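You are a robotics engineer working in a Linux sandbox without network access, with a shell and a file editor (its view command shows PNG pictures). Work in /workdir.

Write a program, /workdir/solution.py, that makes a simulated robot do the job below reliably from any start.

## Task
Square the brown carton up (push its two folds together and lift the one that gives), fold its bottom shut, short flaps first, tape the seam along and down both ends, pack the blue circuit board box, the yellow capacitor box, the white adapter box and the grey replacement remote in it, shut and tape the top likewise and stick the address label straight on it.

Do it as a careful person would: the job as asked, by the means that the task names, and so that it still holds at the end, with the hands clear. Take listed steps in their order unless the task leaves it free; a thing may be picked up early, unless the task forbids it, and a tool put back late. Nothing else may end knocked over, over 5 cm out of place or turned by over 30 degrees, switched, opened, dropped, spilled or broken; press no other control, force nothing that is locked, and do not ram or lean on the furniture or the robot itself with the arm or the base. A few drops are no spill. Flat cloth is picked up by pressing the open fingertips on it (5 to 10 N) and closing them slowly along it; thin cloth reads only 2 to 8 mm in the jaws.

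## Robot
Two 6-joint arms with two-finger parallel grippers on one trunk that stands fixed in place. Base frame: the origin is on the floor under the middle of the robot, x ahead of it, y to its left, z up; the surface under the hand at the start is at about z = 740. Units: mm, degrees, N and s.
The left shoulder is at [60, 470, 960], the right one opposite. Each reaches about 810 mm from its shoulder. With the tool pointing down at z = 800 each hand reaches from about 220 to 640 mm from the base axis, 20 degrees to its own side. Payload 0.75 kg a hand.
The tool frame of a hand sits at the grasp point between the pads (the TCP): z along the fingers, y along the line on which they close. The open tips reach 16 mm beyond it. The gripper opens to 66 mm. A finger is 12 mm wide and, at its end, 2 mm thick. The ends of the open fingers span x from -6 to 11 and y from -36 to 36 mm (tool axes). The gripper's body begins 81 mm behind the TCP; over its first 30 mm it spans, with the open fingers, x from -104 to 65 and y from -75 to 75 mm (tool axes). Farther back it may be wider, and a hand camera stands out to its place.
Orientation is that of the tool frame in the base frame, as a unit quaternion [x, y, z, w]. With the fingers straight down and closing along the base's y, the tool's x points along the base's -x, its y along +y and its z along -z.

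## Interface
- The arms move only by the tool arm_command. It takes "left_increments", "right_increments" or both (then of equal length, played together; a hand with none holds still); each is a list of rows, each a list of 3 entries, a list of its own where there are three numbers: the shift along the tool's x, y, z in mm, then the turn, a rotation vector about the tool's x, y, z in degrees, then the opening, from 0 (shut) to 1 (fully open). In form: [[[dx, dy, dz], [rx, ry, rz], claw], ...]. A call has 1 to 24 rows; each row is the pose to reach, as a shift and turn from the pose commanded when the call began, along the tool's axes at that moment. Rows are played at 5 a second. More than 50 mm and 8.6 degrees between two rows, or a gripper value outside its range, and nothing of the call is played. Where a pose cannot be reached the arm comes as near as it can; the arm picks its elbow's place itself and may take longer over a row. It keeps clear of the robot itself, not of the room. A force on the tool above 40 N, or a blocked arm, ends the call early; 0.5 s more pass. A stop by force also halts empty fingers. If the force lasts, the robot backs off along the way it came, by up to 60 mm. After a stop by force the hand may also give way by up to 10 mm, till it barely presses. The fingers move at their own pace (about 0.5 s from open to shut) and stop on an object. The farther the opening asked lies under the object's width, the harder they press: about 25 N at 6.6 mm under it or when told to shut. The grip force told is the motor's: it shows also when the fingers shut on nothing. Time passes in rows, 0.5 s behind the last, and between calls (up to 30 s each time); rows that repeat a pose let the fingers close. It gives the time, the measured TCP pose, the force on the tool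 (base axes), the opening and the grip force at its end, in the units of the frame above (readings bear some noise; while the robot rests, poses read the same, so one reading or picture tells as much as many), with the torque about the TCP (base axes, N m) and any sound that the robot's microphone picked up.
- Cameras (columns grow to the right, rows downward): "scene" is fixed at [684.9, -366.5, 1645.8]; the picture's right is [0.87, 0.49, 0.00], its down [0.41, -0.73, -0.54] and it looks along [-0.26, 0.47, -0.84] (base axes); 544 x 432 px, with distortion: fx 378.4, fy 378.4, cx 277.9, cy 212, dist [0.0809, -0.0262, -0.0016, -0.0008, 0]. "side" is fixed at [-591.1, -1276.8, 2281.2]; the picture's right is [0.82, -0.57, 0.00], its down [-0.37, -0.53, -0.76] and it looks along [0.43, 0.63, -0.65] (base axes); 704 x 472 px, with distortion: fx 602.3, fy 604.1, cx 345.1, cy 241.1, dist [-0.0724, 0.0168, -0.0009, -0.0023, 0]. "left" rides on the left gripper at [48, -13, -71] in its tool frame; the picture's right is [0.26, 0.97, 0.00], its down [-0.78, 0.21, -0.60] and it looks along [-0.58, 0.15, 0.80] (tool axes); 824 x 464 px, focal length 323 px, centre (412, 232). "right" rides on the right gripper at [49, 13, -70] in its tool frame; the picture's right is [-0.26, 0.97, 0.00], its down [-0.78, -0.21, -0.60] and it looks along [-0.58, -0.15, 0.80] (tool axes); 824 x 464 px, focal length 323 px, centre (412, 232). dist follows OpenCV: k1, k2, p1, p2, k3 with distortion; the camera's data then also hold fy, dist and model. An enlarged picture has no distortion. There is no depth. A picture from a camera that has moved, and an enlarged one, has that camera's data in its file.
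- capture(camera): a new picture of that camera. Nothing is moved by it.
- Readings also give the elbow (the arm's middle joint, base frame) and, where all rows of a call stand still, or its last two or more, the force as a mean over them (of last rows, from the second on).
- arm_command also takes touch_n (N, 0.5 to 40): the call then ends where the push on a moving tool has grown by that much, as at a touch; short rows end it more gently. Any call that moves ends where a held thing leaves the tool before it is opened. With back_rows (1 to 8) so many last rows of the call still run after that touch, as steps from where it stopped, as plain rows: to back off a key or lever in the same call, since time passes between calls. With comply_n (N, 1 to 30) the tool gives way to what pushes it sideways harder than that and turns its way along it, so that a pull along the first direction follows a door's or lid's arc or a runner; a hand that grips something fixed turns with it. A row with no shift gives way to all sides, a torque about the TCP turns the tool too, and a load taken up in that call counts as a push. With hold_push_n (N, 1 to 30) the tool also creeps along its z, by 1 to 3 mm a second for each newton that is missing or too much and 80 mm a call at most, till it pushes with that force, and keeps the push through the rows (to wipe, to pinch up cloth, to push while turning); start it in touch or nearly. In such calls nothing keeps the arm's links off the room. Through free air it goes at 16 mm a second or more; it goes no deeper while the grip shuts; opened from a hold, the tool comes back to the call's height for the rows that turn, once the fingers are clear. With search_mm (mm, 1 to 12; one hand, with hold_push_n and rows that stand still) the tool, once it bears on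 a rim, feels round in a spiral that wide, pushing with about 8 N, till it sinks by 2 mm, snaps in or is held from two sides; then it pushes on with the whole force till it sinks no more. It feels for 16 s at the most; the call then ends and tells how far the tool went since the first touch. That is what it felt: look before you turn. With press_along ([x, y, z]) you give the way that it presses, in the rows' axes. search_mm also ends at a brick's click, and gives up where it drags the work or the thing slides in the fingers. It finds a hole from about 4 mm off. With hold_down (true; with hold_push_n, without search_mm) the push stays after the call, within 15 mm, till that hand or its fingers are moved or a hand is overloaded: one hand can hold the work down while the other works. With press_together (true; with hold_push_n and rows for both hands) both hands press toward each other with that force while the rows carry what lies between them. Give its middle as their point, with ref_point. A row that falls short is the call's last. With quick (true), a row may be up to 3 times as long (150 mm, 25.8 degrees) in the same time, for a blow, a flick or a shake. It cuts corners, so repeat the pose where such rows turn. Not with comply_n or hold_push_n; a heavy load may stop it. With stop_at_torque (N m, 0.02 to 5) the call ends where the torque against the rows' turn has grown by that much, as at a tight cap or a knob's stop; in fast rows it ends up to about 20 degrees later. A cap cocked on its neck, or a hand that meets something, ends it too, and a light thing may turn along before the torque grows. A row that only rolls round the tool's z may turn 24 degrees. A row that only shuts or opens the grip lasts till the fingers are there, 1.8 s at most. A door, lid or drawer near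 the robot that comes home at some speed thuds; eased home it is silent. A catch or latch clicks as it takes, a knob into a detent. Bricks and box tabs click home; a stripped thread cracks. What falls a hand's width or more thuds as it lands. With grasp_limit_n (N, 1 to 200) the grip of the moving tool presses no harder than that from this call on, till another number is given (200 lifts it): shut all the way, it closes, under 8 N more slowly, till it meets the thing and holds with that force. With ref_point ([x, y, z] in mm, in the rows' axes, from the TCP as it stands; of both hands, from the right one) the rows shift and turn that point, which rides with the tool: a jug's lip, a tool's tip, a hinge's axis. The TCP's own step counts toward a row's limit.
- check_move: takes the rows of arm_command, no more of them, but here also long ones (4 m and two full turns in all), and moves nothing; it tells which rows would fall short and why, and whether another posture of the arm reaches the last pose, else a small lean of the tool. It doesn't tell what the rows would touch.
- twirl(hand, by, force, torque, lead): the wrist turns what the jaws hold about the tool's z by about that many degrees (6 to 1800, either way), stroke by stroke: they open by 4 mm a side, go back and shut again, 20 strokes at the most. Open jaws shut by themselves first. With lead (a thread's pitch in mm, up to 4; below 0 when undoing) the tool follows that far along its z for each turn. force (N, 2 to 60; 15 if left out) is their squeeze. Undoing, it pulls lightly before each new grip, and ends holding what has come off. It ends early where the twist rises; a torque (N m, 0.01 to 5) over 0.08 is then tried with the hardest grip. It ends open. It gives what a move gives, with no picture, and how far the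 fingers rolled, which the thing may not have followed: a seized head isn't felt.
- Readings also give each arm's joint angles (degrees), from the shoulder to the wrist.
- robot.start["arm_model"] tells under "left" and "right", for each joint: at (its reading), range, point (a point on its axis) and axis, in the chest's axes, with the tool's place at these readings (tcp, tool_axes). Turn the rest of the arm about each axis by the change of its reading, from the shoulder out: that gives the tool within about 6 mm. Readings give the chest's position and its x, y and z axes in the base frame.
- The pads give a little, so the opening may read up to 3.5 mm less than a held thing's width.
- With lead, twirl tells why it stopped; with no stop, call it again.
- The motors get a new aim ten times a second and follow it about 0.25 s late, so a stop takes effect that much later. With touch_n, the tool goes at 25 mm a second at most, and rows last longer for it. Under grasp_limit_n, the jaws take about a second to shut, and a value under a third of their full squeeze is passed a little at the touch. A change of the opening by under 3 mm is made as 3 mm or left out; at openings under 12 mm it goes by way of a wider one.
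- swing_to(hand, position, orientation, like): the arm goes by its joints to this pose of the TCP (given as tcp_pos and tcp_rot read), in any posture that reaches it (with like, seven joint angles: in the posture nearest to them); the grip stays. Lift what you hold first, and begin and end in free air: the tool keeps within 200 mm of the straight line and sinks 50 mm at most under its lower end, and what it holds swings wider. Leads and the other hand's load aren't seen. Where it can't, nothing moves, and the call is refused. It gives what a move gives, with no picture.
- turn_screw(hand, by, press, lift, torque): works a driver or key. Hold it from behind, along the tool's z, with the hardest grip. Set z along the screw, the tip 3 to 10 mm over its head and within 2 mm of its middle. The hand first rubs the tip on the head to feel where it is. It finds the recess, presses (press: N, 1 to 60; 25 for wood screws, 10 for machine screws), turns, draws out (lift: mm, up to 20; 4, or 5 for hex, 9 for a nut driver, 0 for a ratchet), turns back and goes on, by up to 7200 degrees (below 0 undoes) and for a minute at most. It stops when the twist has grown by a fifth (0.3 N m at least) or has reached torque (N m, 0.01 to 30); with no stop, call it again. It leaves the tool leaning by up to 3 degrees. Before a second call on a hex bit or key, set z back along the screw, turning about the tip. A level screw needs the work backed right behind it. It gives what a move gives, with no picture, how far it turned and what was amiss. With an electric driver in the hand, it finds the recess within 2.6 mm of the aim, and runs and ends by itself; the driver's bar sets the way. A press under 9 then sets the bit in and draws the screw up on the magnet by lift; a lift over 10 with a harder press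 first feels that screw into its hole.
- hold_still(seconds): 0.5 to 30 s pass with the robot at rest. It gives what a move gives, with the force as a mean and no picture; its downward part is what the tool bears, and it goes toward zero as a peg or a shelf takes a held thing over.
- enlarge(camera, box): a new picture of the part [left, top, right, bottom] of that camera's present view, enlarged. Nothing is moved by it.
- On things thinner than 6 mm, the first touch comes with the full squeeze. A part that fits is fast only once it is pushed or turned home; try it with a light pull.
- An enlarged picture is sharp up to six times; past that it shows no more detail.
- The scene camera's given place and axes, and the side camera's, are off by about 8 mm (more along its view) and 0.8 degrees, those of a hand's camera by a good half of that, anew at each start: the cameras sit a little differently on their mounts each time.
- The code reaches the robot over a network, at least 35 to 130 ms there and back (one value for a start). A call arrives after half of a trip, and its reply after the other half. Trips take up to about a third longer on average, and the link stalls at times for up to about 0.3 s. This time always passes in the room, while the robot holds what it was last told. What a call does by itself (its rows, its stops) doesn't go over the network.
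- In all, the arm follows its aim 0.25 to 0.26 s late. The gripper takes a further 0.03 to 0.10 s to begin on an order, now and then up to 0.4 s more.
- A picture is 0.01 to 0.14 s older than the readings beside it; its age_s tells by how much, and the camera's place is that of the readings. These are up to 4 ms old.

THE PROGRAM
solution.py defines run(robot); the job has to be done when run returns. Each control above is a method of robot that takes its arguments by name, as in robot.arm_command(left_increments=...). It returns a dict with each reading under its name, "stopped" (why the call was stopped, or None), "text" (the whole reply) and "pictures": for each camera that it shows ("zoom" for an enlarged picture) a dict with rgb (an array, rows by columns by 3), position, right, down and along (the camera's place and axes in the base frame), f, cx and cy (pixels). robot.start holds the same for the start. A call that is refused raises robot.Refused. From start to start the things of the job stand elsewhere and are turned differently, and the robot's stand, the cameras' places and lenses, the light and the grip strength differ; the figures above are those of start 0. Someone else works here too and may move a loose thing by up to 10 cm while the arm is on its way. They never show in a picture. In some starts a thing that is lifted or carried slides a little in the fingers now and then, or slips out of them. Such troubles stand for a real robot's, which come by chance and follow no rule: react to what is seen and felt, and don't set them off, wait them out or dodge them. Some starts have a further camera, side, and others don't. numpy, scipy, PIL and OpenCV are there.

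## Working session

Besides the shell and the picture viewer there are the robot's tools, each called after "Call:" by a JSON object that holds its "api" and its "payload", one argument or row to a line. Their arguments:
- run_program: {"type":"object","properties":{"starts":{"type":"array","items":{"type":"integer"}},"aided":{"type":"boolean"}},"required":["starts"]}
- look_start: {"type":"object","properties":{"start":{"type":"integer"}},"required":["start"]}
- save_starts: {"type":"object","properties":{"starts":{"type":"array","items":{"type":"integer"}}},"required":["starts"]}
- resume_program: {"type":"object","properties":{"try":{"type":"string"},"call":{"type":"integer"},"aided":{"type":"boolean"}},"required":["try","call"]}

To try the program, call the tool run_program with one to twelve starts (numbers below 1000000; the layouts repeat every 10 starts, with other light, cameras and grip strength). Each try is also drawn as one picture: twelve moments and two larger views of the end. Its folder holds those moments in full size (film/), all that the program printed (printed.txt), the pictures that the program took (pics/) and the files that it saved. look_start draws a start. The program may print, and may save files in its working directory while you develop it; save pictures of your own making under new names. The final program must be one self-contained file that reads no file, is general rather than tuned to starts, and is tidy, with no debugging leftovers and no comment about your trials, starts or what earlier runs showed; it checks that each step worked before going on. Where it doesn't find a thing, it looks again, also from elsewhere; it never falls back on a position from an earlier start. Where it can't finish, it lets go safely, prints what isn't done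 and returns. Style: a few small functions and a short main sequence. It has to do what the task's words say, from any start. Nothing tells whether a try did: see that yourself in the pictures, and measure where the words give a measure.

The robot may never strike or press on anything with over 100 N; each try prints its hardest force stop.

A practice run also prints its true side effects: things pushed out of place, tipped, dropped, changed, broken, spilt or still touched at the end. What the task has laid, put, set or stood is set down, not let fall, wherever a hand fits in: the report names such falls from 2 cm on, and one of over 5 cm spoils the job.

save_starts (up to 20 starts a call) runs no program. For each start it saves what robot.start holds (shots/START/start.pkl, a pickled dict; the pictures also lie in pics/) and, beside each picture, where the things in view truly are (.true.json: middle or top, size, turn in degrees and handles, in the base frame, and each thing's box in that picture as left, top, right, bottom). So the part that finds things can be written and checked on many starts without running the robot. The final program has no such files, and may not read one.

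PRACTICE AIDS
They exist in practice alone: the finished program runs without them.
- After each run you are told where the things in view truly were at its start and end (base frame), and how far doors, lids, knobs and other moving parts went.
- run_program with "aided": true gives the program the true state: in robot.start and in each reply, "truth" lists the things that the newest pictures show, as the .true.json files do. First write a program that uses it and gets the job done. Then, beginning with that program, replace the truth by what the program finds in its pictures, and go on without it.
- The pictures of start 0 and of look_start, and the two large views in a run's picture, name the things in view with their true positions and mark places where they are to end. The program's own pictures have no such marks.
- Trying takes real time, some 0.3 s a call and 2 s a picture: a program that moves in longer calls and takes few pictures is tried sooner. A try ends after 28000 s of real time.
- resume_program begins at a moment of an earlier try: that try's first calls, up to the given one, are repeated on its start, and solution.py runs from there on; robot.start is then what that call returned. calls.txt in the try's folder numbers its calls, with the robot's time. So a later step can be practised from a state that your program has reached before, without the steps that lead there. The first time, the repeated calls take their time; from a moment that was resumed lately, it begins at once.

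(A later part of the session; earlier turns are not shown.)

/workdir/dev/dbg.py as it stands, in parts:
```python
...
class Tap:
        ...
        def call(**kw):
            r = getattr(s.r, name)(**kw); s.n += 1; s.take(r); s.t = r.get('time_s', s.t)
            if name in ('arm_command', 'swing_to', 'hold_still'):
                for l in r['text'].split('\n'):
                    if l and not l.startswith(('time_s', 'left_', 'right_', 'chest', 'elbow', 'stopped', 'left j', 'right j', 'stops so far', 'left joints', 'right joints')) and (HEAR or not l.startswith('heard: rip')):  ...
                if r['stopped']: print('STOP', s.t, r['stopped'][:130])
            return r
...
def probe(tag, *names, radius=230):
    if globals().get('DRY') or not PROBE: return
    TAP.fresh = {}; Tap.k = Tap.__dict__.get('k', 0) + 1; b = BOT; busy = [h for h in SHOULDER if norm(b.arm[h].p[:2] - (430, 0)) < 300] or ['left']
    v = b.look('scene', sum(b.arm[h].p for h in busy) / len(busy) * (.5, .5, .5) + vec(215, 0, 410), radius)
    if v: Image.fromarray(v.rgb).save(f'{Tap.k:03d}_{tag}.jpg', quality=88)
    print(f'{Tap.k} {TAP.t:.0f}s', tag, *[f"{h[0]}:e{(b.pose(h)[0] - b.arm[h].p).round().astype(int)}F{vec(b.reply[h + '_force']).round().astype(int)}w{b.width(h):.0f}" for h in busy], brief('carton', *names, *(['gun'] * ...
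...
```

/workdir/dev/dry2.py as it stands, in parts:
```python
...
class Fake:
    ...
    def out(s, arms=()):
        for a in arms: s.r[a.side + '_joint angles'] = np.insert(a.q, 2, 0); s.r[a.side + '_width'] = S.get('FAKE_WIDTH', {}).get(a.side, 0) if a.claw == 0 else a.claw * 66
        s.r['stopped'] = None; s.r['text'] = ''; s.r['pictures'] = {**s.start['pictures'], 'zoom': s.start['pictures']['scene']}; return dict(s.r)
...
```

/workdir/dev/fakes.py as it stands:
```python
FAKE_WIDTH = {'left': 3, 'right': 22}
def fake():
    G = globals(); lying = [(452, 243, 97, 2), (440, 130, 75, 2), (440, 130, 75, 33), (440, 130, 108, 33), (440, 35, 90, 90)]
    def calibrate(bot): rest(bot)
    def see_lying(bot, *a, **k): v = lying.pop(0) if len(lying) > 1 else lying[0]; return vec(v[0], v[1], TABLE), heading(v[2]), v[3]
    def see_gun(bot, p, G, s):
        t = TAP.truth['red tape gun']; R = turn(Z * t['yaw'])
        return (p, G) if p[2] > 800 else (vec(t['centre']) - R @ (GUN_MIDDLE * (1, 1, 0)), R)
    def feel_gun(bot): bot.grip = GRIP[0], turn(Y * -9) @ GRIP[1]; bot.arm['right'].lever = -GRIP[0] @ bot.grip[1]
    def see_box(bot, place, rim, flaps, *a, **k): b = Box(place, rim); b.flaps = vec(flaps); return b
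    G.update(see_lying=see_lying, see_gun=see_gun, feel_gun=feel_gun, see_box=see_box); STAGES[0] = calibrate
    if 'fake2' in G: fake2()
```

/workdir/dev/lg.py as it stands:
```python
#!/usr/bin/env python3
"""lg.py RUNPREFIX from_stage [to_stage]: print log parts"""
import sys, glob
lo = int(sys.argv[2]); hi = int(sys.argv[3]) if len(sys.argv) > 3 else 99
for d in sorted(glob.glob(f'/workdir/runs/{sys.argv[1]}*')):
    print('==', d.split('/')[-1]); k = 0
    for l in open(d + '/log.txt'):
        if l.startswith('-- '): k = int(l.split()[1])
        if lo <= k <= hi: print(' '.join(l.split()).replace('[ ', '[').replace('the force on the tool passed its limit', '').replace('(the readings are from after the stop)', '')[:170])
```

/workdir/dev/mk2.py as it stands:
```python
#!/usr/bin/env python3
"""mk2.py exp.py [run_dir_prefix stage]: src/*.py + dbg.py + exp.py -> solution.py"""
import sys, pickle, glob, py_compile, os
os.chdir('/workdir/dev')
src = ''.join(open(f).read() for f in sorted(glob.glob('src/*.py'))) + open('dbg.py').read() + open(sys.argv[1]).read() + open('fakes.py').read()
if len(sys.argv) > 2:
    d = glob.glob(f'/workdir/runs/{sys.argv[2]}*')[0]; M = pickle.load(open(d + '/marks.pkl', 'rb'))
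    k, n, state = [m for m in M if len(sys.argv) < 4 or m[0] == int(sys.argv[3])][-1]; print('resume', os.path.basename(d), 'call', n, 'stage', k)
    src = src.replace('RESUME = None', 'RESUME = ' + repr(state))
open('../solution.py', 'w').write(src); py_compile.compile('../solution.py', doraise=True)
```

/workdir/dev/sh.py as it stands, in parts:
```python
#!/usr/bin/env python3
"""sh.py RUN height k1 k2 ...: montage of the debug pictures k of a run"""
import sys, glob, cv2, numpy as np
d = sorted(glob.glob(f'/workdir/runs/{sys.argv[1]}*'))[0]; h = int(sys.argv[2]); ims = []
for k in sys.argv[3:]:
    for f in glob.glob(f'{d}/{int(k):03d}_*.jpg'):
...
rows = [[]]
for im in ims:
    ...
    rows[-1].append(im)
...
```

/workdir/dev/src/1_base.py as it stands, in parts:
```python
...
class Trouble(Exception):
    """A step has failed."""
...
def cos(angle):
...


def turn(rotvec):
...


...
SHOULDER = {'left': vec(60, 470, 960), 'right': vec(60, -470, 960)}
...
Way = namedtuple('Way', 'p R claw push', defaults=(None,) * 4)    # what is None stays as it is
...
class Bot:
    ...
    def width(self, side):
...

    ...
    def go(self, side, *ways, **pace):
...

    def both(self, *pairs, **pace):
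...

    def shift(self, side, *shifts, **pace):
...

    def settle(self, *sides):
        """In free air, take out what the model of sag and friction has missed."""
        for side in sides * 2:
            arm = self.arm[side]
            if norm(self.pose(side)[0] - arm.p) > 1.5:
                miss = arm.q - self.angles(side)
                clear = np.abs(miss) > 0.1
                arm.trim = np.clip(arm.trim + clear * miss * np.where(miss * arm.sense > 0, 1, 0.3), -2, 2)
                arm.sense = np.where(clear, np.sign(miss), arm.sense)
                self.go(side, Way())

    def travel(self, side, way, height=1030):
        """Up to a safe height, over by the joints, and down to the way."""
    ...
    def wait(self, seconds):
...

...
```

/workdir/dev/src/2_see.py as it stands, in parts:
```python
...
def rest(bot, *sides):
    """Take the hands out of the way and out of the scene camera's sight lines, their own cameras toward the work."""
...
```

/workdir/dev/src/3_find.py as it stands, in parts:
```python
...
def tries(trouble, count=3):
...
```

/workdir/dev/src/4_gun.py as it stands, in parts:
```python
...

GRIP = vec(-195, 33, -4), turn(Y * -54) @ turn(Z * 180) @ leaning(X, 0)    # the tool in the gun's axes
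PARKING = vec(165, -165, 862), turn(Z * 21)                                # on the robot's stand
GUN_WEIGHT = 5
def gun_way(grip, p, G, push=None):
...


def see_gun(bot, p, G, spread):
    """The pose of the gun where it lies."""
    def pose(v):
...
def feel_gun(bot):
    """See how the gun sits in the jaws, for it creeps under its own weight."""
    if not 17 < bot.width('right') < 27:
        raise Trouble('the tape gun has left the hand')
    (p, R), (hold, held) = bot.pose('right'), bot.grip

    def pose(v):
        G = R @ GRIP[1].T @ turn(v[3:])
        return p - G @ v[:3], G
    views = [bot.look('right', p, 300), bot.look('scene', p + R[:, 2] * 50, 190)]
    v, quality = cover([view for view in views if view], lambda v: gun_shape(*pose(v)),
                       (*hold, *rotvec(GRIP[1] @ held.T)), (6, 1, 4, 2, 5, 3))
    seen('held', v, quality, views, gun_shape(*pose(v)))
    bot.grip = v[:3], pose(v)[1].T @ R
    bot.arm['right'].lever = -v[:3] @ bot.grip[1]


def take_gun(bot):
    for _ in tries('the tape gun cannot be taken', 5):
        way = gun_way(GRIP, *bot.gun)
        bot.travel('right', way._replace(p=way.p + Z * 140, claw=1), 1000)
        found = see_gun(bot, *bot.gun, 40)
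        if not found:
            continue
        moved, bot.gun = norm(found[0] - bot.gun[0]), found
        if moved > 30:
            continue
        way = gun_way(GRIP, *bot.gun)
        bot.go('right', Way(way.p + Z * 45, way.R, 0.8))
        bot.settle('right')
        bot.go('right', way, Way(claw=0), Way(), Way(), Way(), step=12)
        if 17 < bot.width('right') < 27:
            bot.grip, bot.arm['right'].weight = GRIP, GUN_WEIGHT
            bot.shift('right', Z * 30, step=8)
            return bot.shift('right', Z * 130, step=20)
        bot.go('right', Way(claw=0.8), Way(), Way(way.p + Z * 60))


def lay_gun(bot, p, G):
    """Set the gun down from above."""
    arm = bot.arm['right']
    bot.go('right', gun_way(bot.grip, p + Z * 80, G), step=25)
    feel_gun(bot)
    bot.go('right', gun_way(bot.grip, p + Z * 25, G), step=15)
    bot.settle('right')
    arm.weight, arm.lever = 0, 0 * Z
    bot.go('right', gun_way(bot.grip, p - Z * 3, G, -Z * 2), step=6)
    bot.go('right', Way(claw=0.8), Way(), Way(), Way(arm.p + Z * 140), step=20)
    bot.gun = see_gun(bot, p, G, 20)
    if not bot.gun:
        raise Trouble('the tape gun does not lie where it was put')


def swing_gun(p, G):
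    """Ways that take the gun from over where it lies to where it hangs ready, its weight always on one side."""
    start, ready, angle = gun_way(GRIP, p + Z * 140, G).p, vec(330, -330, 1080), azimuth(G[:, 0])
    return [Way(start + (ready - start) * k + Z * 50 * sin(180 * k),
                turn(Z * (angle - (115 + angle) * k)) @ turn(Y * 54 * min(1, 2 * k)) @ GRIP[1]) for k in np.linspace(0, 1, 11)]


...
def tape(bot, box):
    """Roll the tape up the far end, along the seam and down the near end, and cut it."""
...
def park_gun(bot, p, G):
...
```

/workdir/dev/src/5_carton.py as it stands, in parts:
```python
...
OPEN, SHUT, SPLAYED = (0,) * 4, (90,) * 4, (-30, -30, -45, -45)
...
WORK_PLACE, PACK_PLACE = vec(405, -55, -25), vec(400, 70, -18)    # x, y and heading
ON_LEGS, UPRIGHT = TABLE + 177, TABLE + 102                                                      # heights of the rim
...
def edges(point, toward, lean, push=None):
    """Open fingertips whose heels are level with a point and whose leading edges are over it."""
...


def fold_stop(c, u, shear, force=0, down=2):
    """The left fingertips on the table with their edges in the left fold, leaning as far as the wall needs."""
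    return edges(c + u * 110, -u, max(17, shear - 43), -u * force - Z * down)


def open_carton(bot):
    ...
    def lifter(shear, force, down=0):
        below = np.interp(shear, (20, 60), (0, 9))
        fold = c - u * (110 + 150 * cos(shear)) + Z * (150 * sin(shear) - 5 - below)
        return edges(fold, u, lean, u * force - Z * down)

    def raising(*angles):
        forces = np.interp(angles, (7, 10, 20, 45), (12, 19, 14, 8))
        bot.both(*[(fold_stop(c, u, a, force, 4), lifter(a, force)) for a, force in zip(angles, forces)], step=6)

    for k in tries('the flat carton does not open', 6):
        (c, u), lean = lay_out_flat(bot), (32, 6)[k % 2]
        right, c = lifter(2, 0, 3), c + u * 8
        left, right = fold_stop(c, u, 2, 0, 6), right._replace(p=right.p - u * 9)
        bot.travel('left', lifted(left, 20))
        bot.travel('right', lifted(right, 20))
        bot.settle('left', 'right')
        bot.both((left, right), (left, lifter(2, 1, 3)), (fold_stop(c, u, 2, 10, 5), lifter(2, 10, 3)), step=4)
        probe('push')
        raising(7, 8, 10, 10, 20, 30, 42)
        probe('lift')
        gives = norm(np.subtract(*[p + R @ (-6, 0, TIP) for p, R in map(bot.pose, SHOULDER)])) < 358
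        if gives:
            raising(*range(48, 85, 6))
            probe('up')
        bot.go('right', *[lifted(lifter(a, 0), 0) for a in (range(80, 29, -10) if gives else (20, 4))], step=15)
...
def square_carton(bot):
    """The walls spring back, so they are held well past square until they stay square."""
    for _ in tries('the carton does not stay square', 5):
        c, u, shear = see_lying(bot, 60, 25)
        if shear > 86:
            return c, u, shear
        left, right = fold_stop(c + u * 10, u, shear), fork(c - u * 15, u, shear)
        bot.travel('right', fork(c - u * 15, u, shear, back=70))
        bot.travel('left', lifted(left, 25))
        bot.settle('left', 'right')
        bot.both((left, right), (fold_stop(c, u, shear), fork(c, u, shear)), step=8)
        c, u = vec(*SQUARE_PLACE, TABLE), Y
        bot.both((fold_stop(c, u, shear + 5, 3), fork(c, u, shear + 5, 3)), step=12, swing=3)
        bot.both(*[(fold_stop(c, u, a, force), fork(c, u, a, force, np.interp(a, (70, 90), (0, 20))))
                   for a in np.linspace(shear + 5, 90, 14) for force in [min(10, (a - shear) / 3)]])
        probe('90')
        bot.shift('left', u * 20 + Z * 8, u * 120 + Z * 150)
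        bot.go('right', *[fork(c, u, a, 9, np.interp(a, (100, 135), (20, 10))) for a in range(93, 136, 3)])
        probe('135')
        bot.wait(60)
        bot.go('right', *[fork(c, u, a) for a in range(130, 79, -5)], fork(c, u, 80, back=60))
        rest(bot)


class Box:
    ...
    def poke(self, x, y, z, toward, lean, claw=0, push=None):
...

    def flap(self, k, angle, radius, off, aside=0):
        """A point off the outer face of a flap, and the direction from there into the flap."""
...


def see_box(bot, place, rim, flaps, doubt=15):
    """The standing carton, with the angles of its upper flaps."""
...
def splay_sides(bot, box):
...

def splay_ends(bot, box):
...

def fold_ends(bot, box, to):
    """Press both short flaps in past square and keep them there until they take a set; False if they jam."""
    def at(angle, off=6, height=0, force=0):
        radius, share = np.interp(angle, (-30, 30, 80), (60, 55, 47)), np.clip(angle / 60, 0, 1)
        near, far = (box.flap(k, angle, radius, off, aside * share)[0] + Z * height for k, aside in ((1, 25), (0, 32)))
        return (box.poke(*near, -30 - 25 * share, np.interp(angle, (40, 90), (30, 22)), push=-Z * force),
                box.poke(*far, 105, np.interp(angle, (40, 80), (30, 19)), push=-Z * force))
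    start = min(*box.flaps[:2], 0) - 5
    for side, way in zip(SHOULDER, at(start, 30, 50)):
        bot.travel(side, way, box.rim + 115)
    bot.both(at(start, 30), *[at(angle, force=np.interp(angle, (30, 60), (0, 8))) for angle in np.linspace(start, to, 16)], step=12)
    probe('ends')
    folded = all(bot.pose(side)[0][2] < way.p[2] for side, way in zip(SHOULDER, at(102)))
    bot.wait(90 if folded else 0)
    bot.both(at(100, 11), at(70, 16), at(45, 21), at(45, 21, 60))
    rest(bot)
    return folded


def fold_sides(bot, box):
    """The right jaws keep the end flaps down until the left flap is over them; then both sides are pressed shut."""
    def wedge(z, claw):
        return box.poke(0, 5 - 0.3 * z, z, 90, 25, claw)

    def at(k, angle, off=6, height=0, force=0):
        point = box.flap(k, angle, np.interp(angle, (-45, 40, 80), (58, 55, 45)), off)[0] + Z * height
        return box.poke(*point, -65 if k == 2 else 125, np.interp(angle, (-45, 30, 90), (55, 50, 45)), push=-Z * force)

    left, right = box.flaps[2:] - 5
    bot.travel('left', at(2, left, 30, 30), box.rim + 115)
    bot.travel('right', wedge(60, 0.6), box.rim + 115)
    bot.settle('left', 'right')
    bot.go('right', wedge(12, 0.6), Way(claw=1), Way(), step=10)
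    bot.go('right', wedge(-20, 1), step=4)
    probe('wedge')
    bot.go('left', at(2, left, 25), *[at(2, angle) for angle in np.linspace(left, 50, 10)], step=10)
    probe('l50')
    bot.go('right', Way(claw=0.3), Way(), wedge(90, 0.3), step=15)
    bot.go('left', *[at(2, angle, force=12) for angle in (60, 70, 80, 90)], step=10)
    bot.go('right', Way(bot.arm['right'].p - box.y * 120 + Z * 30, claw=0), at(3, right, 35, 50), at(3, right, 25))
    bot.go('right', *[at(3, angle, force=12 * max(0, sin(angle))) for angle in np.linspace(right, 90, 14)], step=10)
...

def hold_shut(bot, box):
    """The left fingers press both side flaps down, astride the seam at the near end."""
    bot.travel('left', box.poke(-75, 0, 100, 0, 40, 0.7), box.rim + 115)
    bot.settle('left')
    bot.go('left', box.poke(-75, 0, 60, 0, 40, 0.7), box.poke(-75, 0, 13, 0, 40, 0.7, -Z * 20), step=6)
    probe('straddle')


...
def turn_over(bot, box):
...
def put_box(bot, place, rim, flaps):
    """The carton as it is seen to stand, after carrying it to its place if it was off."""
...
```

```bash
cd /workdir/dev && ./lg.py 060 2 8 | grep -v "lying\| gun \[" | awk '/TXT/{n++; if(n%5!=1) next} {print}' | cut -c1-150
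```

```text
== 060_start0
-- 2 open_carton
7 257s push l:e[-5 1 1]F[-14 14 17]w52 r:e[-4 8 0]F[-9 -12 5]w53 w2
8 262s lift l:e[-3 -1 1]F[-7 8 13]w52 r:e[-1 5 7]F[0 -8 0]w53 w41
9 267s up l:e[0 0 2]F[-2 6 10]w53 r:e[-6 9 14]F[-9 -11 5]w53 w88
-- 3 square_carton
STOP 304.4 stopped in row 3 (left hand):  at 40 N ; the commanded
12 311s 90 l:e[4 -3 7]F[2 9 1]w53 r:e[-1 -2 1]F[-2 -11 16]w66 w92
13 317s 135 l:e[2 -1 7]F[0 0 -4]w53 r:e[1 -3 3]F[-8 -12 16]w65 c[457 31 742]y-90t0 w135
-- 4 stand_up
16 414s pinch l:e[1 -1 1]F[-3 2 7]w2 c[459 45 742]y-91t0 w92
17 422s hang l:e[-1 0 -6]F[7 -7 0]w2 c[375 -130 999]y-25t116 w91
18 426s level l:e[-1 0 -3]F[-3 8 -1]w2 c[379 -123 868]y-24t89 w91
-- 5 s_ends
19 438s box [403.7 -53.9 -24.2 91.4 1.5 0.3 1. 0.7] q0.96 3 | c[376 -124 866]y-24t90 w90
20 458s ends l:e[3 3 5]F[6 -8 4]w0 r:e[-3 1 -1]F[-11 -7 0]w0 c[388 -125 866]y-15t90 rb132 lb133 w88
folded True
-- 6 s_splay
21 566s box [412. -53.1 -15.7 89.6 77.1 80.4 -0.5 1.2] q0.97 3 | c[393 -126 866]y-15t90 rb84 lb81 w87
22 595s splay l:e[-2 1 7]F[0 -1 8]w0 r:e[-1 1 4]F[-1 0 9]w0 c[393 -129 866]y-18t90 fb-88 bb-86 w92 rb84 lb81
-- 7 s_sides
23 620s box [409.1 -55.6 -18.9 93.6 80.8 83.6 -39.8 -43.3] q0.97 3 | c[393 -130 866]y-18t90 fb-44 bb-42 rb83 lb80 w92
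24 641s wedge l:e[0 -1 0]F[-4 2 1]w0 r:e[1 -1 1]F[1 0 4]w65 c[395 -123 866]y-18t90 bb-42 rb100 lb100 w92 fb-44
25 646s l50 l:e[4 2 3]F[-6 10 3]w0 r:e[1 -3 -2]F[0 -3 3]w65 c[390 -133 866]y-19t90 bb36 lb103 rb101 w90 fb-43
26 660s both l:e[2 1 -3]F[0 2 13]w0 r:e[-4 -2 -3]F[-6 -5 12]w0 c[389 -135 866]y-19t90 fb90 bb90 w90 rb90 lb90
-- 8 s_tape
27 704s box [408.9 -62.5 -19.4 92.9 91.3 83.6 55.7 55.4] q0.97 3 | c[390 -135 866]y-19t90 fb53 bb53 w91 rb88 lb88
28 719s straddle l:e[0 5 -7]F[-3 -2 22]w46 c[389 -136 866]y-19t90 lb90 w91 bb90 fb90 rb90
TXT 732.7 right hand out of reach, approached as far as the arm can: row 3 (row 3: the arm would meet the robot's body; short by 4.0 mm and
TROUBLE at stage 8 769.7 the tape gun cannot be taken
== 060_start2
-- 2 open_carton
7 254s push l:e[-1 1 1]F[-1 10 7]w52 r:e[1 7 4]F[-3 -4 4]w53 w2
8 259s lift l:e[-4 -14 2]F[-1 2 13]w53 r:e[0 6 5]F[-1 1 -5]w53 w2
9 264s up l:e[-3 -11 2]F[-9 4 11]w53 r:e[-2 5 7]F[-6 -7 -1]w53 w2
12 300s push l:e[-3 2 -1]F[-5 12 15]w52 r:e[-1 7 2]F[-3 -5 2]w53 w2
13 305s lift l:e[-10 -17 -1]F[-7 0 8]w53 r:e[-1 8 6]F[-6 -6 0]w53 w2
14 310s up l:e[-7 -13 0]F[-10 1 8]w53 r:e[-4 6 5]F[-9 -12 -1]w53 w2
17 348s push l:e[-2 2 -1]F[-6 12 14]w52 r:e[1 7 3]F[-2 -4 3]w53 w2
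18 353s lift l:e[-13 -21 -1]F[-6 -2 9]w53 r:e[-1 6 4]F[0 -1 -5]w53 w2
19 358s up l:e[-7 -13 0]F[-8 1 6]w53 r:e[-3 6 5]F[-6 -8 0]w53 w2
23 411s push l:e[-1 -1 -1]F[-3 11 9]w53 r:e[-1 6 1]F[-6 -9 1]w53 w2
24 416s lift l:e[-1 -2 -2]F[-3 10 6]w53 r:e[1 2 7]F[-8 -14 4]w53 c[435 129 742]y-107t0 w41
25 421s up l:e[0 -3 0]F[-7 7 5]w53 r:e[-1 5 13]F[-7 -12 5]w53 c[435 128 745]y-107t2 w86
-- 3 square_carton
28 466s 90 l:e[-3 -2 0]F[-1 9 6]w53 r:e[-1 2 0]F[-2 -8 17]w66 c[425 37 745]y-91t1 w93
29 472s 135 l:e[0 0 -1]F[1 -1 -4]w53 r:e[2 -6 1]F[-8 -12 20]w65 c[430 28 742]y-91t0 w135
-- 4 stand_up
32 568s pinch l:e[0 -2 -1]F[-2 3 4]w2 c[431 33 742]y-91t0 w91
33 576s hang l:e[-3 -3 -11]F[7 -8 1]w2 c[358 -132 994]y-25t116 w91
34 580s level l:e[-3 -1 -4]F[-4 8 -2]w2 c[358 -124 870]y-25t91 w91
-- 5 s_ends
35 592s box [396.1 -56.3 -25.5 91.2 11.2 3.3 0.6 8.8] q0.95 3 | c[356 -125 866]y-25t90 w90
36 611s ends l:e[15 0 43]F[8 -2 28]w0 r:e[3 1 41]F[-9 -10 30]w0 c[360 -121 866]y-16t90 rb69 lb72 w83 fb-17 bb-14
folded False
-- 6 s_splay
37 625s box [389.1 -51.4 -14.9 89. 84.1 94.8 -1.2 4.7] q0.96 3 | c[362 -125 866]y-15t90 rb34 lb37 fb-4 w87
38 654s splay l:e[0 0 4]F[0 1 8]w0 r:e[-1 0 -1]F[1 2 8]w0 c[361 -125 866]y-16t90 fb-90 bb-86 w89 lb37 rb34
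-- 7 s_sides
39 679s box [388.7 -51. -16.5 90.8 77.4 89.1 -40.9 -44.6] q0.96 3 | c[361 -125 866]y-16t90 bb-42 fb-44 lb37 rb34 w89
40 698s wedge l:e[2 0 2]F[-6 3 0]w0 r:e[-1 0 2]F[-2 -2 4]w66 c[361 -125 866]y-16t90 bb-42 w89 lb37 rb35 fb-44
41 703s l50 l:e[7 3 0]F[-6 9 -1]w0 r:e[-1 0 1]F[0 -2 4]w66 c[352 -159 866]y-18t88 w91 lb38 rb39 fb-44
42 716s both l:e[-1 5 -23]F[-3 3 1]w0 r:e[-4 -5 -14]F[-5 -4 4]w0 c[358 -171 867]y-10t90 bb-19 w88 lb37 rb44 fb-44
-- 8 s_tape
43 760s box [379.8 -94.5 -9.5 89.1 96.8 83.6 -18.4 26.5] q0.92 3 | c[359 -169 866]y-10t90 bb-19 w88 rb34 lb37 fb-44
44 774s straddle l:e[-3 4 -32]F[0 -1 5]w46 c[333 -170 873]y-12t88 lb109 w90 bb-19 fb-44 rb34
TXT 787.7 right hand out of reach, approached as far as the arm can: row 4 (row 4: the arm would meet the robot's body; short by 10.0 mm and
TROUBLE at stage 8 823.1 the tape gun cannot be taken
== 060_start5
-- 2 open_carton
7 257s push l:e[0 0 2]F[-10 13 12]w54 r:e[-3 6 1]F[-7 -10 6]w53 w2
8 262s lift l:e[0 -1 1]F[-4 12 17]w54 r:e[3 3 7]F[-1 -10 0]w53 c[448 133 742]y-83t0 w41
9 267s up l:e[3 -1 3]F[-2 8 11]w53 r:e[-3 10 15]F[-9 -11 4]w52 c[449 131 745]y-84t2 w89
-- 3 square_carton
12 311s 90 l:e[3 0 3]F[-1 11 10]w53 r:e[-2 4 4]F[-2 -8 18]w66 c[440 35 745]y-90t2 w94
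13 317s 135 l:e[1 -1 -3]F[1 0 -4]w53 r:e[2 -4 4]F[-11 -14 20]w65 c[447 30 742]y-90t0 w135
-- 4 stand_up
16 415s pinch l:e[-1 -2 1]F[-1 1 7]w3 c[448 34 742]y-90t0 w89
17 424s hang l:e[-5 -2 -12]F[6 -9 -1]w3 c[360 -133 992]y-25t116 w90
18 427s level l:e[-4 -1 -5]F[-4 6 -2]w3 c[364 -126 868]y-25t90 w90
-- 5 s_ends
19 439s box [397.3 -55.6 -25. 90.2 1.8 1.3 1.2 0.4] q0.95 3 | c[362 -126 866]y-25t90 w89
20 459s ends l:e[4 3 -5]F[6 -10 2]w0 r:e[-5 2 7]F[-7 -2 4]w0 c[367 -133 866]y-21t90 lb142 rb120 w87
folded True
-- 6 s_splay
21 567s box [401.1 -64. -21.3 89. 93.5 88.1 -0.8 -0.5] q0.96 3 | c[369 -134 866]y-21t90 lb91 rb77 w87
22 596s splay l:e[1 0 7]F[0 0 8]w0 r:e[-1 0 12]F[-1 2 10]w0 c[368 -136 866]y-21t90 fb-81 bb-87 w87 lb86 rb77
-- 7 s_sides
23 621s box [400.3 -65.7 -21.7 89.5 103.9 90.7 -40.3 -35.6] q0.96 3 | c[367 -137 866]y-21t90 bb-43 fb-39 rb77 lb86 w87
24 641s wedge l:e[-2 -1 -2]F[-3 2 2]w0 r:e[-2 1 2]F[1 0 6]w66 c[374 -133 866]y-20t90 bb-42 lb105 rb95 w87 fb-39
25 646s l50 l:e[4 4 5]F[-5 9 3]w0 r:e[-3 1 -1]F[-1 -1 3]w66 c[372 -140 866]y-20t90 bb37 lb108 rb95 w87 fb-39 ft4
26 659s both l:e[-4 5 -24]F[-3 4 1]w0 r:e[-5 -6 -18]F[-5 -4 2]w0 c[356 -185 866]y-19t89 w88 bb5 lb86 rb83 fb-39
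-- 8 s_tape
27 703s box [385.9 -110.6 -19.8 89.6 89.9 91.2 5.9 -34. ] q0.96 3 | c[357 -183 866]y-19t90 w88 bb4 rb82 lb86 fb-39
28 719s straddle l:e[-3 9 -38]F[-1 -2 5]w46 c[331 -179 866]y-22t90 lb125 w88 bb4 fb-39 rb80
TXT 734.3 right hand out of reach, approached as far as the arm can: row 4 (row 4: the arm would meet the robot's body; short by 5.0 mm and
TROUBLE at stage 8 770.4 the tape gun cannot be taken
== 060_start6
-- 2 open_carton
7 249s push l:e[-3 -1 1]F[-4 13 15]w52 r:e[-4 7 1]F[-8 -9 5]w53 w2
8 254s lift l:e[-2 -3 1]F[-2 10 12]w52 r:e[1 0 2]F[-1 -11 0]w53 c[452 137 742]y-92t0 w40
9 259s up l:e[0 -3 3]F[1 8 9]w53 r:e[-1 6 14]F[-7 -10 4]w52 c[452 136 745]y-92t2 w87
-- 3 square_carton
12 302s 90 l:e[-1 -5 2]F[-2 7 10]w53 r:e[-1 2 3]F[-2 -7 19]w66 c[434 27 745]y-91t2 w95
13 308s 135 l:e[-1 -2 -2]F[2 0 -4]w53 r:e[3 -6 4]F[-11 -15 18]w65 c[442 24 742]y-91t0 w135
-- 4 stand_up
16 404s pinch l:e[-1 -4 1]F[-3 3 6]w3 c[443 29 742]y-91t0 w91
17 413s hang l:e[-7 -7 -6]F[6 -8 0]w3 c[359 -139 999]y-26t117 w91
18 417s level l:e[-8 -5 -3]F[-4 7 -2]w3 c[360 -132 868]y-25t89 w90
-- 5 s_ends
19 428s box [392.5 -58.1 -24.9 90.2 0.9 10.2 -0.5 1.7] q0.96 3 | c[360 -131 866]y-25t90 w89
20 448s ends l:e[6 4 -5]F[8 -11 3]w0 r:e[-3 1 8]F[-5 -2 7]w0 c[371 -134 866]y-17t90 lb143 rb120 w87
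folded True
-- 6 s_splay
21 556s box [398.1 -59.8 -17.2 87.8 87.6 89.7 -2.3 2.2] q0.96 3 | c[373 -135 866]y-17t90 lb91 rb78 w87
22 584s splay l:e[1 1 5]F[1 -1 8]w0 r:e[-3 2 8]F[-1 0 9]w0 c[372 -135 866]y-18t90 fb-84 bb-88 w88 lb86 rb78
-- 7 s_sides
23 609s box [397.3 -59.6 -18.1 88.6 86.6 87.8 -40.8 -38.2] q0.96 3 | c[371 -136 866]y-18t90 bb-43 fb-41 lb86 rb78 w88
24 628s wedge l:e[1 -1 1]F[-5 3 1]w0 r:e[1 -3 0]F[0 -1 5]w66 c[378 -130 866]y-16t90 bb-43 lb103 rb99 w87 fb-40
25 634s l50 l:e[6 2 1]F[-4 8 3]w0 r:e[1 -3 -2]F[0 -1 3]w65 c[372 -149 866]y-17t90 bb30 lb106 w87 rb99 fb-40
26 647s both l:e[-1 4 -27]F[-2 3 1]w0 r:e[-4 -7 -18]F[-5 -4 2]w0 c[360 -183 866]y-16t89 w88 bb5 rb85 lb86 fb-41
-- 8 s_tape
27 690s box [386.5 -106.2 -17.6 88.6 78.3 82.9 4.9 20.8] q0.92 3 | c[361 -182 866]y-18t90 w88 bb5 rb84 lb86 fb-40
28 705s straddle l:e[2 6 -21]F[1 -9 19]w46 c[349 -182 870]y-19t89 lb107 w88 bb6 fb-40 rb82
TXT 720.1 right hand out of reach, approached as far as the arm can: row 4 (row 4: the arm would meet the robot's body; short by 6.0 mm and
TROUBLE at stage 8 758.4 the tape gun cannot be taken
```

```bash
cd /workdir/dev && grep -h -A3 -- "-- 1 " ../runs/060_start[02]/log.txt | cut -c1-200; grep -h "TXT" ../runs/060_start[02]/log.txt | cut -c1-60,100-200; grep -h "lying" ../runs/060_start2/log.txt | cut -c1-120 | head -12; ./sh.py 060_start2 330 7 8 12 13 36 41; tail -5 ../runs/060_start0/calls.txt | cut -c1-400
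```

```text
-- 1 clear_gun_away
1 156s gun [ 470.5 -123.7  798.7   -6.8] q0.93 2 | red ta[ 474 -123  769]y-7.0t0
2 186s gun [ 470.3 -124.1  798.4   -6.6] q0.96 2 | red ta[ 474 -123  769]y-7.0t0
3 200s held [-192.2   33.9   -0.2    0.4   -0.5   -0.2] q0.91 2 | red ta[  21 -169  939]y20.0t1
--
-- 1 clear_gun_away
1 151s gun [ 510.7 -150.7  798.3    0.8] q0.92 2 | red ta[ 502 -151  769]y0.0t0
2 182s gun [ 510.9 -152.3  800.     0.3] q0.96 2 | red ta[ 502 -151  769]y0.0t0
3 196s held [-192.3   33.1   -0.6    0.4   -1.4   -0.4] q0.94 2 | red ta[   9 -169  940]y20.0t2
TXT 205.6 right hand out of reach, approached as far as the et the robot's body; short by 4.0 mm and 
TXT 732.7 right hand out of reach, approached as far as the et the robot's body; short by 4.0 mm and 
TXT 741.6 right hand out of reach, approached as far as the et the robot's body; short by 12.0 mm and
TXT 750.4 right hand out of reach, approached as far as the et the robot's body; short by 11.0 mm and
TXT 759.2 right hand out of reach, approached as far as the et the robot's body; short by 11.0 mm and
TXT 768.0 right hand out of reach, approached as far as the et the robot's body; short by 11.0 mm and
TXT 201.5 right hand out of reach, approached as far as the et the robot's body; short by 4.0 mm and 
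TXT 787.7 right hand out of reach, approached as far as the et the robot's body; short by 10.0 mm and
TXT 796.1 right hand out of reach, approached as far as the et the robot's body; short by 10.0 mm and
TXT 804.6 right hand out of reach, approached as far as the et the robot's body; short by 10.0 mm and
TXT 812.8 right hand out of reach, approached as far as the et the robot's body; short by 11.0 mm and
TXT 821.3 right hand out of reach, approached as far as the et the robot's body; short by 10.0 mm and
5 217s lying [511.8 225.7 741.5  68.6   2.2] q0.98 3 | w2
6 235s lying [451.1 131.8 740.8  71.4   2.3] q0.97 3 | c[444 135 742]y-108t0 w2
10 279s lying [449.4 125.3 740.2  71.8   3.4] q0.97 3 | c[442 129 742]y-108t0 w2
11 279s lying [449.6 125.4 742.1  71.6   2.3] q0.97 3 | c[442 129 742]y-108t0
15 326s lying [445.2 115.6 739.8  72.6   2.9] q0.97 3 | c[438 119 742]y-107t0 w2
16 326s lying [445.6 116.1 740.3  72.3   2.3] q0.97 3 | c[438 119 742]y-107t0
20 373s lying [437.9 102.  739.7  73.2   2.7] q0.97 3 | c[431 106 742]y-107t0 w2
21 373s lying [438.1 101.9 740.2  73.1   2.4] q0.97 3 | c[431 106 742]y-107t0
22 392s lying [440.5 120.5 740.1  73.4   2.2] q0.97 3 | c[434 124 742]y-106t0 w2
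26 437s lying [441.2 124.1 739.7  73.6  28.1] q0.97 3 | c[435 127 742]y-107t0 w28
27 437s lying [441.3 123.9 739.5  73.4  28.1] q0.97 3 | c[435 127 742]y-107t0 w28
30 551s lying [437.3  33.6 740.   88.5  89.9] q0.97 3 | c[431  33 742]y-91t0 w92
329 764.5 s enlarge
330 764.7 s enlarge
331 766.6 s arm_command
332 768.0 s arm_command
333 769.7 s arm_command
```

View /tmp/m.png

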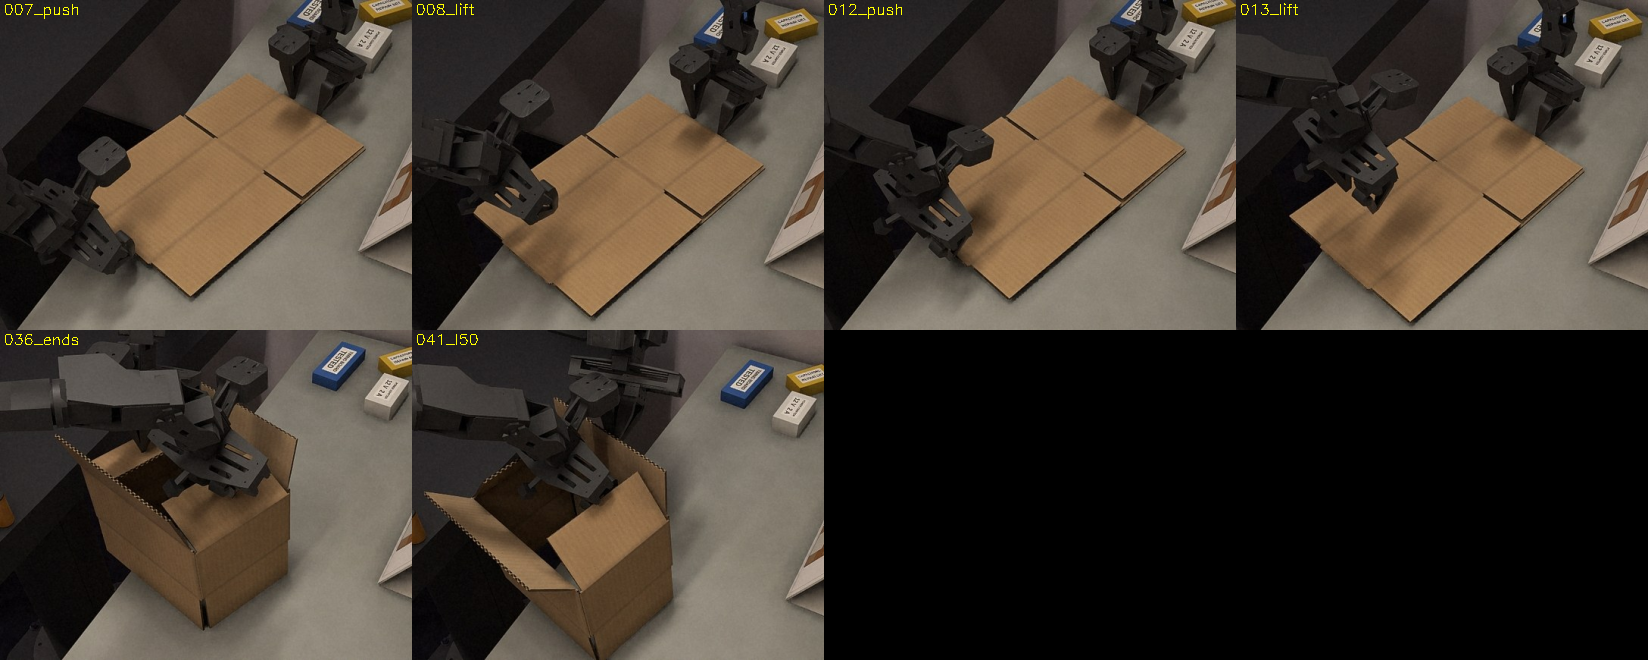

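View /workdir/start0/pics/000_side.png

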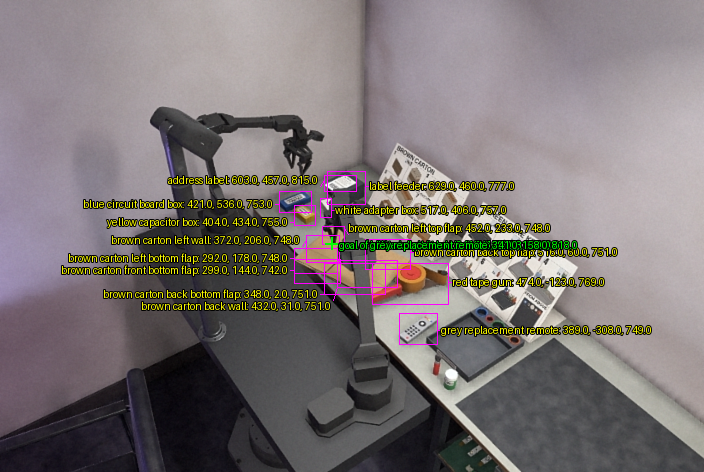

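```bash
cd /workdir && for r in 044 045 046 050 051 052; do echo == $r; grep -h "^grip\|roller" runs/${r}_start3/printed.txt | cut -c1-130 | head -22; done; cat dev/e11.py | head -30
```

```text
== 044
grip [ 0.1 -5.4  0.8] [-210.    41.5   -7.2]
== 045
grip [ 0.3 -3.9  7.8] [-212.2   42.2  -12.2]
grip [ 0.5 -9.3  4.8] [-201.8   36.2    4.4]
== 046
== 050
== 051
grip [ 2.2 -9.5  2.4] [-207.8   38.7   -3.5]
grip [-2.  -9.3  2.3] [-202.8   32.8   -7.8]
grip [-3.4 -7.8  2.3] [-206.2   36.9   -7.8]
grip [ 0.1 -4.8  5.7] [-213.8   41.5  -10.6]
== 052
grip [-3.7 -8.6  3.2] [-202.    42.3    1.7]
def main(b):
    c, u = A(423, -42, 0), hz(159); n = np.cross(u, Z); top = 848
    def show(tag, G, pic=False):
        if type(b.r).__name__ == 'Fake': return
        O, Gt = gun_pose(b, G); t = b.truth.get('brown carton', {})
        print(tag, A((O - c) @ u, (O - c) @ n, O[2] - top), 'rot', A(u, n, Z) @ rv(Gt @ G.T), 'F', (A(u, n, Z) @ A(b.last['right_force'])).round(), t.get('centre'), t.get('yaw'))
        if pic: b.zoom(tag, c + Z * 830, 60)
    P = c + u * 75 + Z * (top + 5)
    b.go('left', poke(P + Z * 90, -u, 40, 0.7)); b.go('left', poke(P + Z * 50, -u, 40, 0.7), poke(P + Z * 3, -u, 40, 0.7, -Z * 20), step=6); b.st('straddle')
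    b.go('right', W(b.R.p + Z * 100)); t = dict(centre=[17, -147, 862], yaw=19); G = rot(Z, t['yaw']); O = A(t['centre']) - G @ A(-141.5, 50.5, 0)
    p, R = gun_at(O, G)[:2]; b.travel('right', p - R[:, 2] * 10 + Z * 90, R, 0.8, high=1000); b.go('right', W(p - R[:, 2] * 10 + Z * 50), W(p), step=15); b.go('right', W(claw=0)); b.R.load = Z * 5
    b.go('right', gun_at(O + Z * 30, G), step=8); b.go('right', gun_at(O + Z * 120, G), step=20)
    p0 = b.R.p; p1 = A(330, -330, 1080)
    b.go('right', *[W(p0 + (p1 - p0) * k + Z * 60 * np.sin(k * np.pi), rot(Z, t['yaw'] + (-115 - t['yaw']) * k) @ rot(Y, 54 * min(1, 2 * k)) @ GRIP_R) for k in np.linspace(0, 1, 11)[1:]])
    tape(b, c, u, top, show); b.zoom('taped', c + Z * 830, 60); b.zoom('taped', c + Z * 830, 40, 'side')
    b.R.point = np.zeros(3); b.go('right', W(p1, rot(Z, -115) @ rot(Y, 54) @ GRIP_R))
    b.go('left', W(b.L.p + Z * 40)); Q = c + n * 45 + Z * (top + 2); d = -n
    b.go('left', poke(Q + Z * 25, d, 40, 1)); b.go('left', poke(Q, d, 40, 1, -Z * 10), step=5)
    b.go('left', poke(Q + A(-10, 170, 0), d, 30, 1, -Z * 10), step=10); b.st('dragged')
    b.go('left', W(b.L.p + Z * 60))
    b.travel('left', *look_pose('left', A(570, 485, 805), hz(40) - Z * 0.5, 220, Z), 1); b.snap('label', 'left'); b.zoom('label', A(600, 490, 805), 30)
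```

```bash
cd /workdir/dev
python3 - <<'E'
s=open('src/5_carton.py').read()
s=s.replace("return edges(c + u * 110, -u, max(17, shear - 43), -u * force - Z * down)","return edges(c + u * 107 + Z * 1.5 * (down == 0), -u, max(17, shear - 43), -u * force - Z * down)")
s=s.replace("def fold_stop(c, u, shear, force=0, down=2):","def fold_stop(c, u, shear, force=0, down=0):")
s=s.replace("fold = c - u * (110 + 150 * cos(shear))","fold = c - u * (107 + 150 * cos(shear))")
s=s.replace("right, c = lifter(2, 0, 3), c + u * 8\n        left, right = fold_stop(c, u, 2, 0, 6), right._replace(p=right.p - u * 9)","right, c = lifter(2, 0, 3), c + u * 11\n        left, right = fold_stop(c, u, 2, 0, 6), right._replace(p=right.p - u * 12)")
s=s.replace("(fold_stop(c, u, 2, 10, 5), lifter(2, 10, 3)), step=4)","(fold_stop(c, u, 2, 13, 5), lifter(2, 13, 2)), step=4)")
s=s.replace("(12, 19, 14, 8))","(14, 19, 14, 8))")
s=s.replace("left, right = fold_stop(c + u * 10, u, shear), fork","left, right = fold_stop(c + u * 14, u, shear), fork")
s=s.replace("np.linspace(shear + 5, 90, 14)","np.linspace(shear + 5, 88, 14)").replace("np.interp(a, (70, 90), (0, 20))","np.interp(a, (70, 88), (0, 20))")
a=s.index("def fold_ends(bot, box, to):"); b=s.index("def hold_shut(bot, box):")
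s=s[:a]+'''def fold_ends(bot, box, to):
    """Press both short flaps in past square and keep them there until they take a set; False if they jam."""
    def at(angle, off=6, height=0, force=0):
        (near, inward), (far, inward2) = (box.flap(k, angle, 49, off, aside) for k, aside in ((1, 27), (0, 36)))
        return (box.poke(*near + Z * height, -55, 23, push=inward * force), box.poke(*far + Z * height, 105, 20, push=inward2 * force))
    start = min(*box.flaps[:2], 0) - 5
    for side, way in zip(SHOULDER, at(start, 32, 40)):
        bot.travel(side, way, box.rim + 105)
    bot.settle('left', 'right')
    bot.both(at(start, 32), *[at(angle, force=np.interp(angle - start, (20, 70), (0, 7))) for angle in np.linspace(start, to, 16)], step=12)
    probe('ends')
    folded = all(bot.pose(side)[0][2] < way.p[2] for side, way in zip(SHOULDER, at(102)))
    bot.wait(90 if folded else 0)
    bot.both(at(100, 11), at(70, 16), at(45, 21), at(45, 21, 55))
    rest(bot)
    return folded


def fold_sides(bot, box, wedged):
    """Press both long flaps shut until they take a set.

    Where the short flaps still stand too high, the right jaws wedge them down until the left flap is over them.
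    """
    def wedge(z, claw, push=None):
        return box.poke(0, -0.3 * z, z, 90, 25, claw, push)

    def at(k, angle, off=6, height=0, force=0, down=0):
        point, inward = box.flap(k, angle, 48, off)
        lean = 58 if wedged and k == 2 else 48
        return box.poke(*point + Z * height, -65 if k == 2 else 125, lean, push=inward * force - Z * down)

    def sweep(k, first, last, down=0):
        return [at(k, angle, force=np.interp(angle - starts[k - 2], (10, 70), (0, 9)), down=np.interp(angle, (20, 60), (0, down)))
                for angle in np.linspace(first, last, 14)]

    starts = box.flaps[2:] - 8
    bot.travel('left', at(2, starts[0], 30, 30), box.rim + 105)
    bot.travel('right', wedge(60, 0.6) if wedged else at(3, starts[1], 30, 30), box.rim + 105)
    bot.settle('left', 'right')
    if wedged:
        bot.go('right', wedge(12, 0.6), Way(claw=1), Way(), step=10)
        bot.go('right', wedge(-22, 1, -Z * 6), step=4)
        probe('wedge')
        bot.both((at(2, starts[0], 25), Way()), *[(way, Way(push=-way.push * (1, 1, 0) - Z * 6)) for way in sweep(2, starts[0], 68, 5)], step=10)
        probe('l68')
        bot.go('right', wedge(-22, 0.3), Way(), wedge(90, 0.3), step=15)
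        bot.go('left', *sweep(2, 68, 90, 5)[::3], step=10)
        bot.go('right', Way(bot.arm['right'].p - box.y * 120 + Z * 30, claw=0), at(3, starts[1], 35, 50), at(3, starts[1], 25))
        bot.go('right', *sweep(3, starts[1], 90, 3), step=10)
    else:
        bot.both((at(2, starts[0], 25), at(3, starts[1], 25)), *zip(sweep(2, starts[0], 90, 3), sweep(3, starts[1], 90, 3)), step=10)
    probe('both')
    folded = all(bot.pose(side)[0][2] < at(k, 70).p[2] for side, k in zip(SHOULDER, (2, 3)))
    bot.wait(30 if folded else 0)
    bot.both((at(2, 60, 16), at(3, 60, 16)), (at(2, 30, 40, 70), at(3, 30, 40, 70)))
    rest(bot)
    return folded


'''+s[b:]
open('src/5_carton.py','w').write(s)
g=open('src/4_gun.py').read()
g=g.replace("turn(Y * -54) @ turn(Z * 180)","turn(Y * -46) @ turn(Z * 180)").replace("turn(Y * 54 * min(1, 2 * k))","turn(Y * 46 * min(1, 2 * k))")
g=g.replace("(6, 1, 4, 2, 5, 3))","(6, 1, 4, 2, 7, 3))")
g=g.replace("""        bot.go('right', way, Way(claw=0), Way(), Way(), Way(), step=12)
""","""        bot.go('right', way, step=12)
        bot.grasp('right')
""")
g=g.replace("bot.grip, bot.arm['right'].weight = GRIP, GUN_WEIGHT","bot.grip, bot.arm['right'].weight = (GRIP[0], turn(Y * -8) @ GRIP[1]), GUN_WEIGHT")
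a=g.index("def lay_gun(bot, p, G):"); b=g.index("    bot.gun = see_gun(bot, p, G, 20)")
g=g[:a]+'''def lay_gun(bot, p, G):
    """Set the gun down; its drooping nose lands first and turns it back in the jaws."""
    arm = bot.arm['right']
    bot.go('right', gun_way(GRIP, p + Z * 110, G), step=25)
    feel_gun(bot)
    grip = bot.grip[0], GRIP[1]
    bot.go('right', gun_way(grip, p + Z * 70, G), step=15)
    bot.settle('right')
    arm.weight, arm.lever = 0, 0 * Z
    bot.go('right', gun_way(grip, p - Z * 2, G, -Z * 2), step=6)
    probe('laid', 'gun')
    bot.grasp('right', 0.8)
    bot.shift('right', Z * 140, step=20)
'''+g[b:]
open('src/4_gun.py','w').write(g)
b=open('src/1_base.py').read()
b=b.replace('''    def settle(self, *sides):''','''    def grasp(self, side, claw=0):
        """Shut or open the jaws, and tell how far apart they end."""
        self.go(side, Way(claw=claw), *[Way()] * 4)
        return self.width(side)

    def settle(self, *sides):''')
open('src/1_base.py','w').write(b)
E
cat > x2.py <<'E'
def s_ends(bot):
    for _ in tries('ends', 2):
        if fold_ends(bot, put_box(bot, WORK_PLACE, ON_LEGS, OPEN), 145): break
def s_sides(bot):
    if not fold_sides(bot, see_box(bot, WORK_PLACE, ON_LEGS, (88, 88, 0, 0)), False): raise Trouble('sides')
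def s_tape(bot):
    box = see_box(bot, WORK_PLACE, ON_LEGS, (88, 88, 55, 55)); hold_shut(bot, box); tape(bot, box)
def s_park(bot): park_gun(bot, *PARKING); rest(bot)
def s_flip(bot): turn_over(bot, see_box(bot, WORK_PLACE, ON_LEGS, SHUT))
def s_splay2(bot):
    splay_sides(bot, put_box(bot, WORK_PLACE, UPRIGHT, OPEN)); rest(bot); splay_ends(bot, see_box(bot, WORK_PLACE, UPRIGHT, (0, 0, -45, -45))); rest(bot)
def s_slide(bot): put_box(bot, PACK_PLACE, UPRIGHT, SPLAYED)
STAGES = [calibrate, clear_gun_away, open_carton, square_carton, stand_up, s_ends, s_sides, s_tape, s_park, s_flip, s_splay2, s_slide]
E
sed -i "s/turn(Y \* -9) @ GRIP\[1\]/turn(Y * -17) @ GRIP[1]/" fakes.py; ./mk2.py x2.py && ./dry2.py 3
```

```text
right s_ends:1134 fold_ends:952 p=[ 552.  -90. 1018.] reach 624 low 1067 q=[ 33.  55.  11.  15.  99. -43.]
right fold_ends:953 settle:251 p=[ 552.  -90. 1018.] reach 624 low 1067 q=[ 33.  55.  11.  15.  99. -43.]
right s_ends:1134 fold_ends:954 p=[ 552.  -90. 1008.] reach 620 low 1057 q=[ 33.  56.  11.  15.  98. -43.]
right s_ends:1134 fold_ends:958 p=[ 501.  -66. 1037.] reach 606 low 1086 q=[ 38.  53.  11.  13. 100. -38.]
right fold_ends:959 rest:434 p=[ 483.  -80. 1037.] reach 586 low 1086 q=[ 38.  37.  41.  13.  87. -41.]
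right s_tape:1138 tape:694 p=[ 524. -106. 1100.] reach 581 low 1137 q=[ 38.  30.  44.   1.  76. -31.]
 dry done 198 calls 542 s
```

```bash
cd /workdir/dev && python3 - <<'E'
s=open('src/5_carton.py').read()
s=s.replace("""        return (box.poke(*near + Z * height, -55, 23, push=inward * force), box.poke(*far + Z * height, 105, 20, push=inward2 * force))""","""        lean = np.interp(angle - height, (20, 85), (38, 20))
        return box.poke(*near + Z * height, -55, 23, push=inward * force), box.poke(*far + Z * height, 100, lean, push=inward2 * force)""")
open('src/5_carton.py','w').write(s)
E
./mk2.py x2.py && ./dry2.py 3
```

```text
right s_tape:1139 tape:694 p=[ 524. -106. 1100.] reach 581 low 1137 q=[ 38.  30.  44.   1.  76. -31.]
 dry done 197 calls 542 s
```

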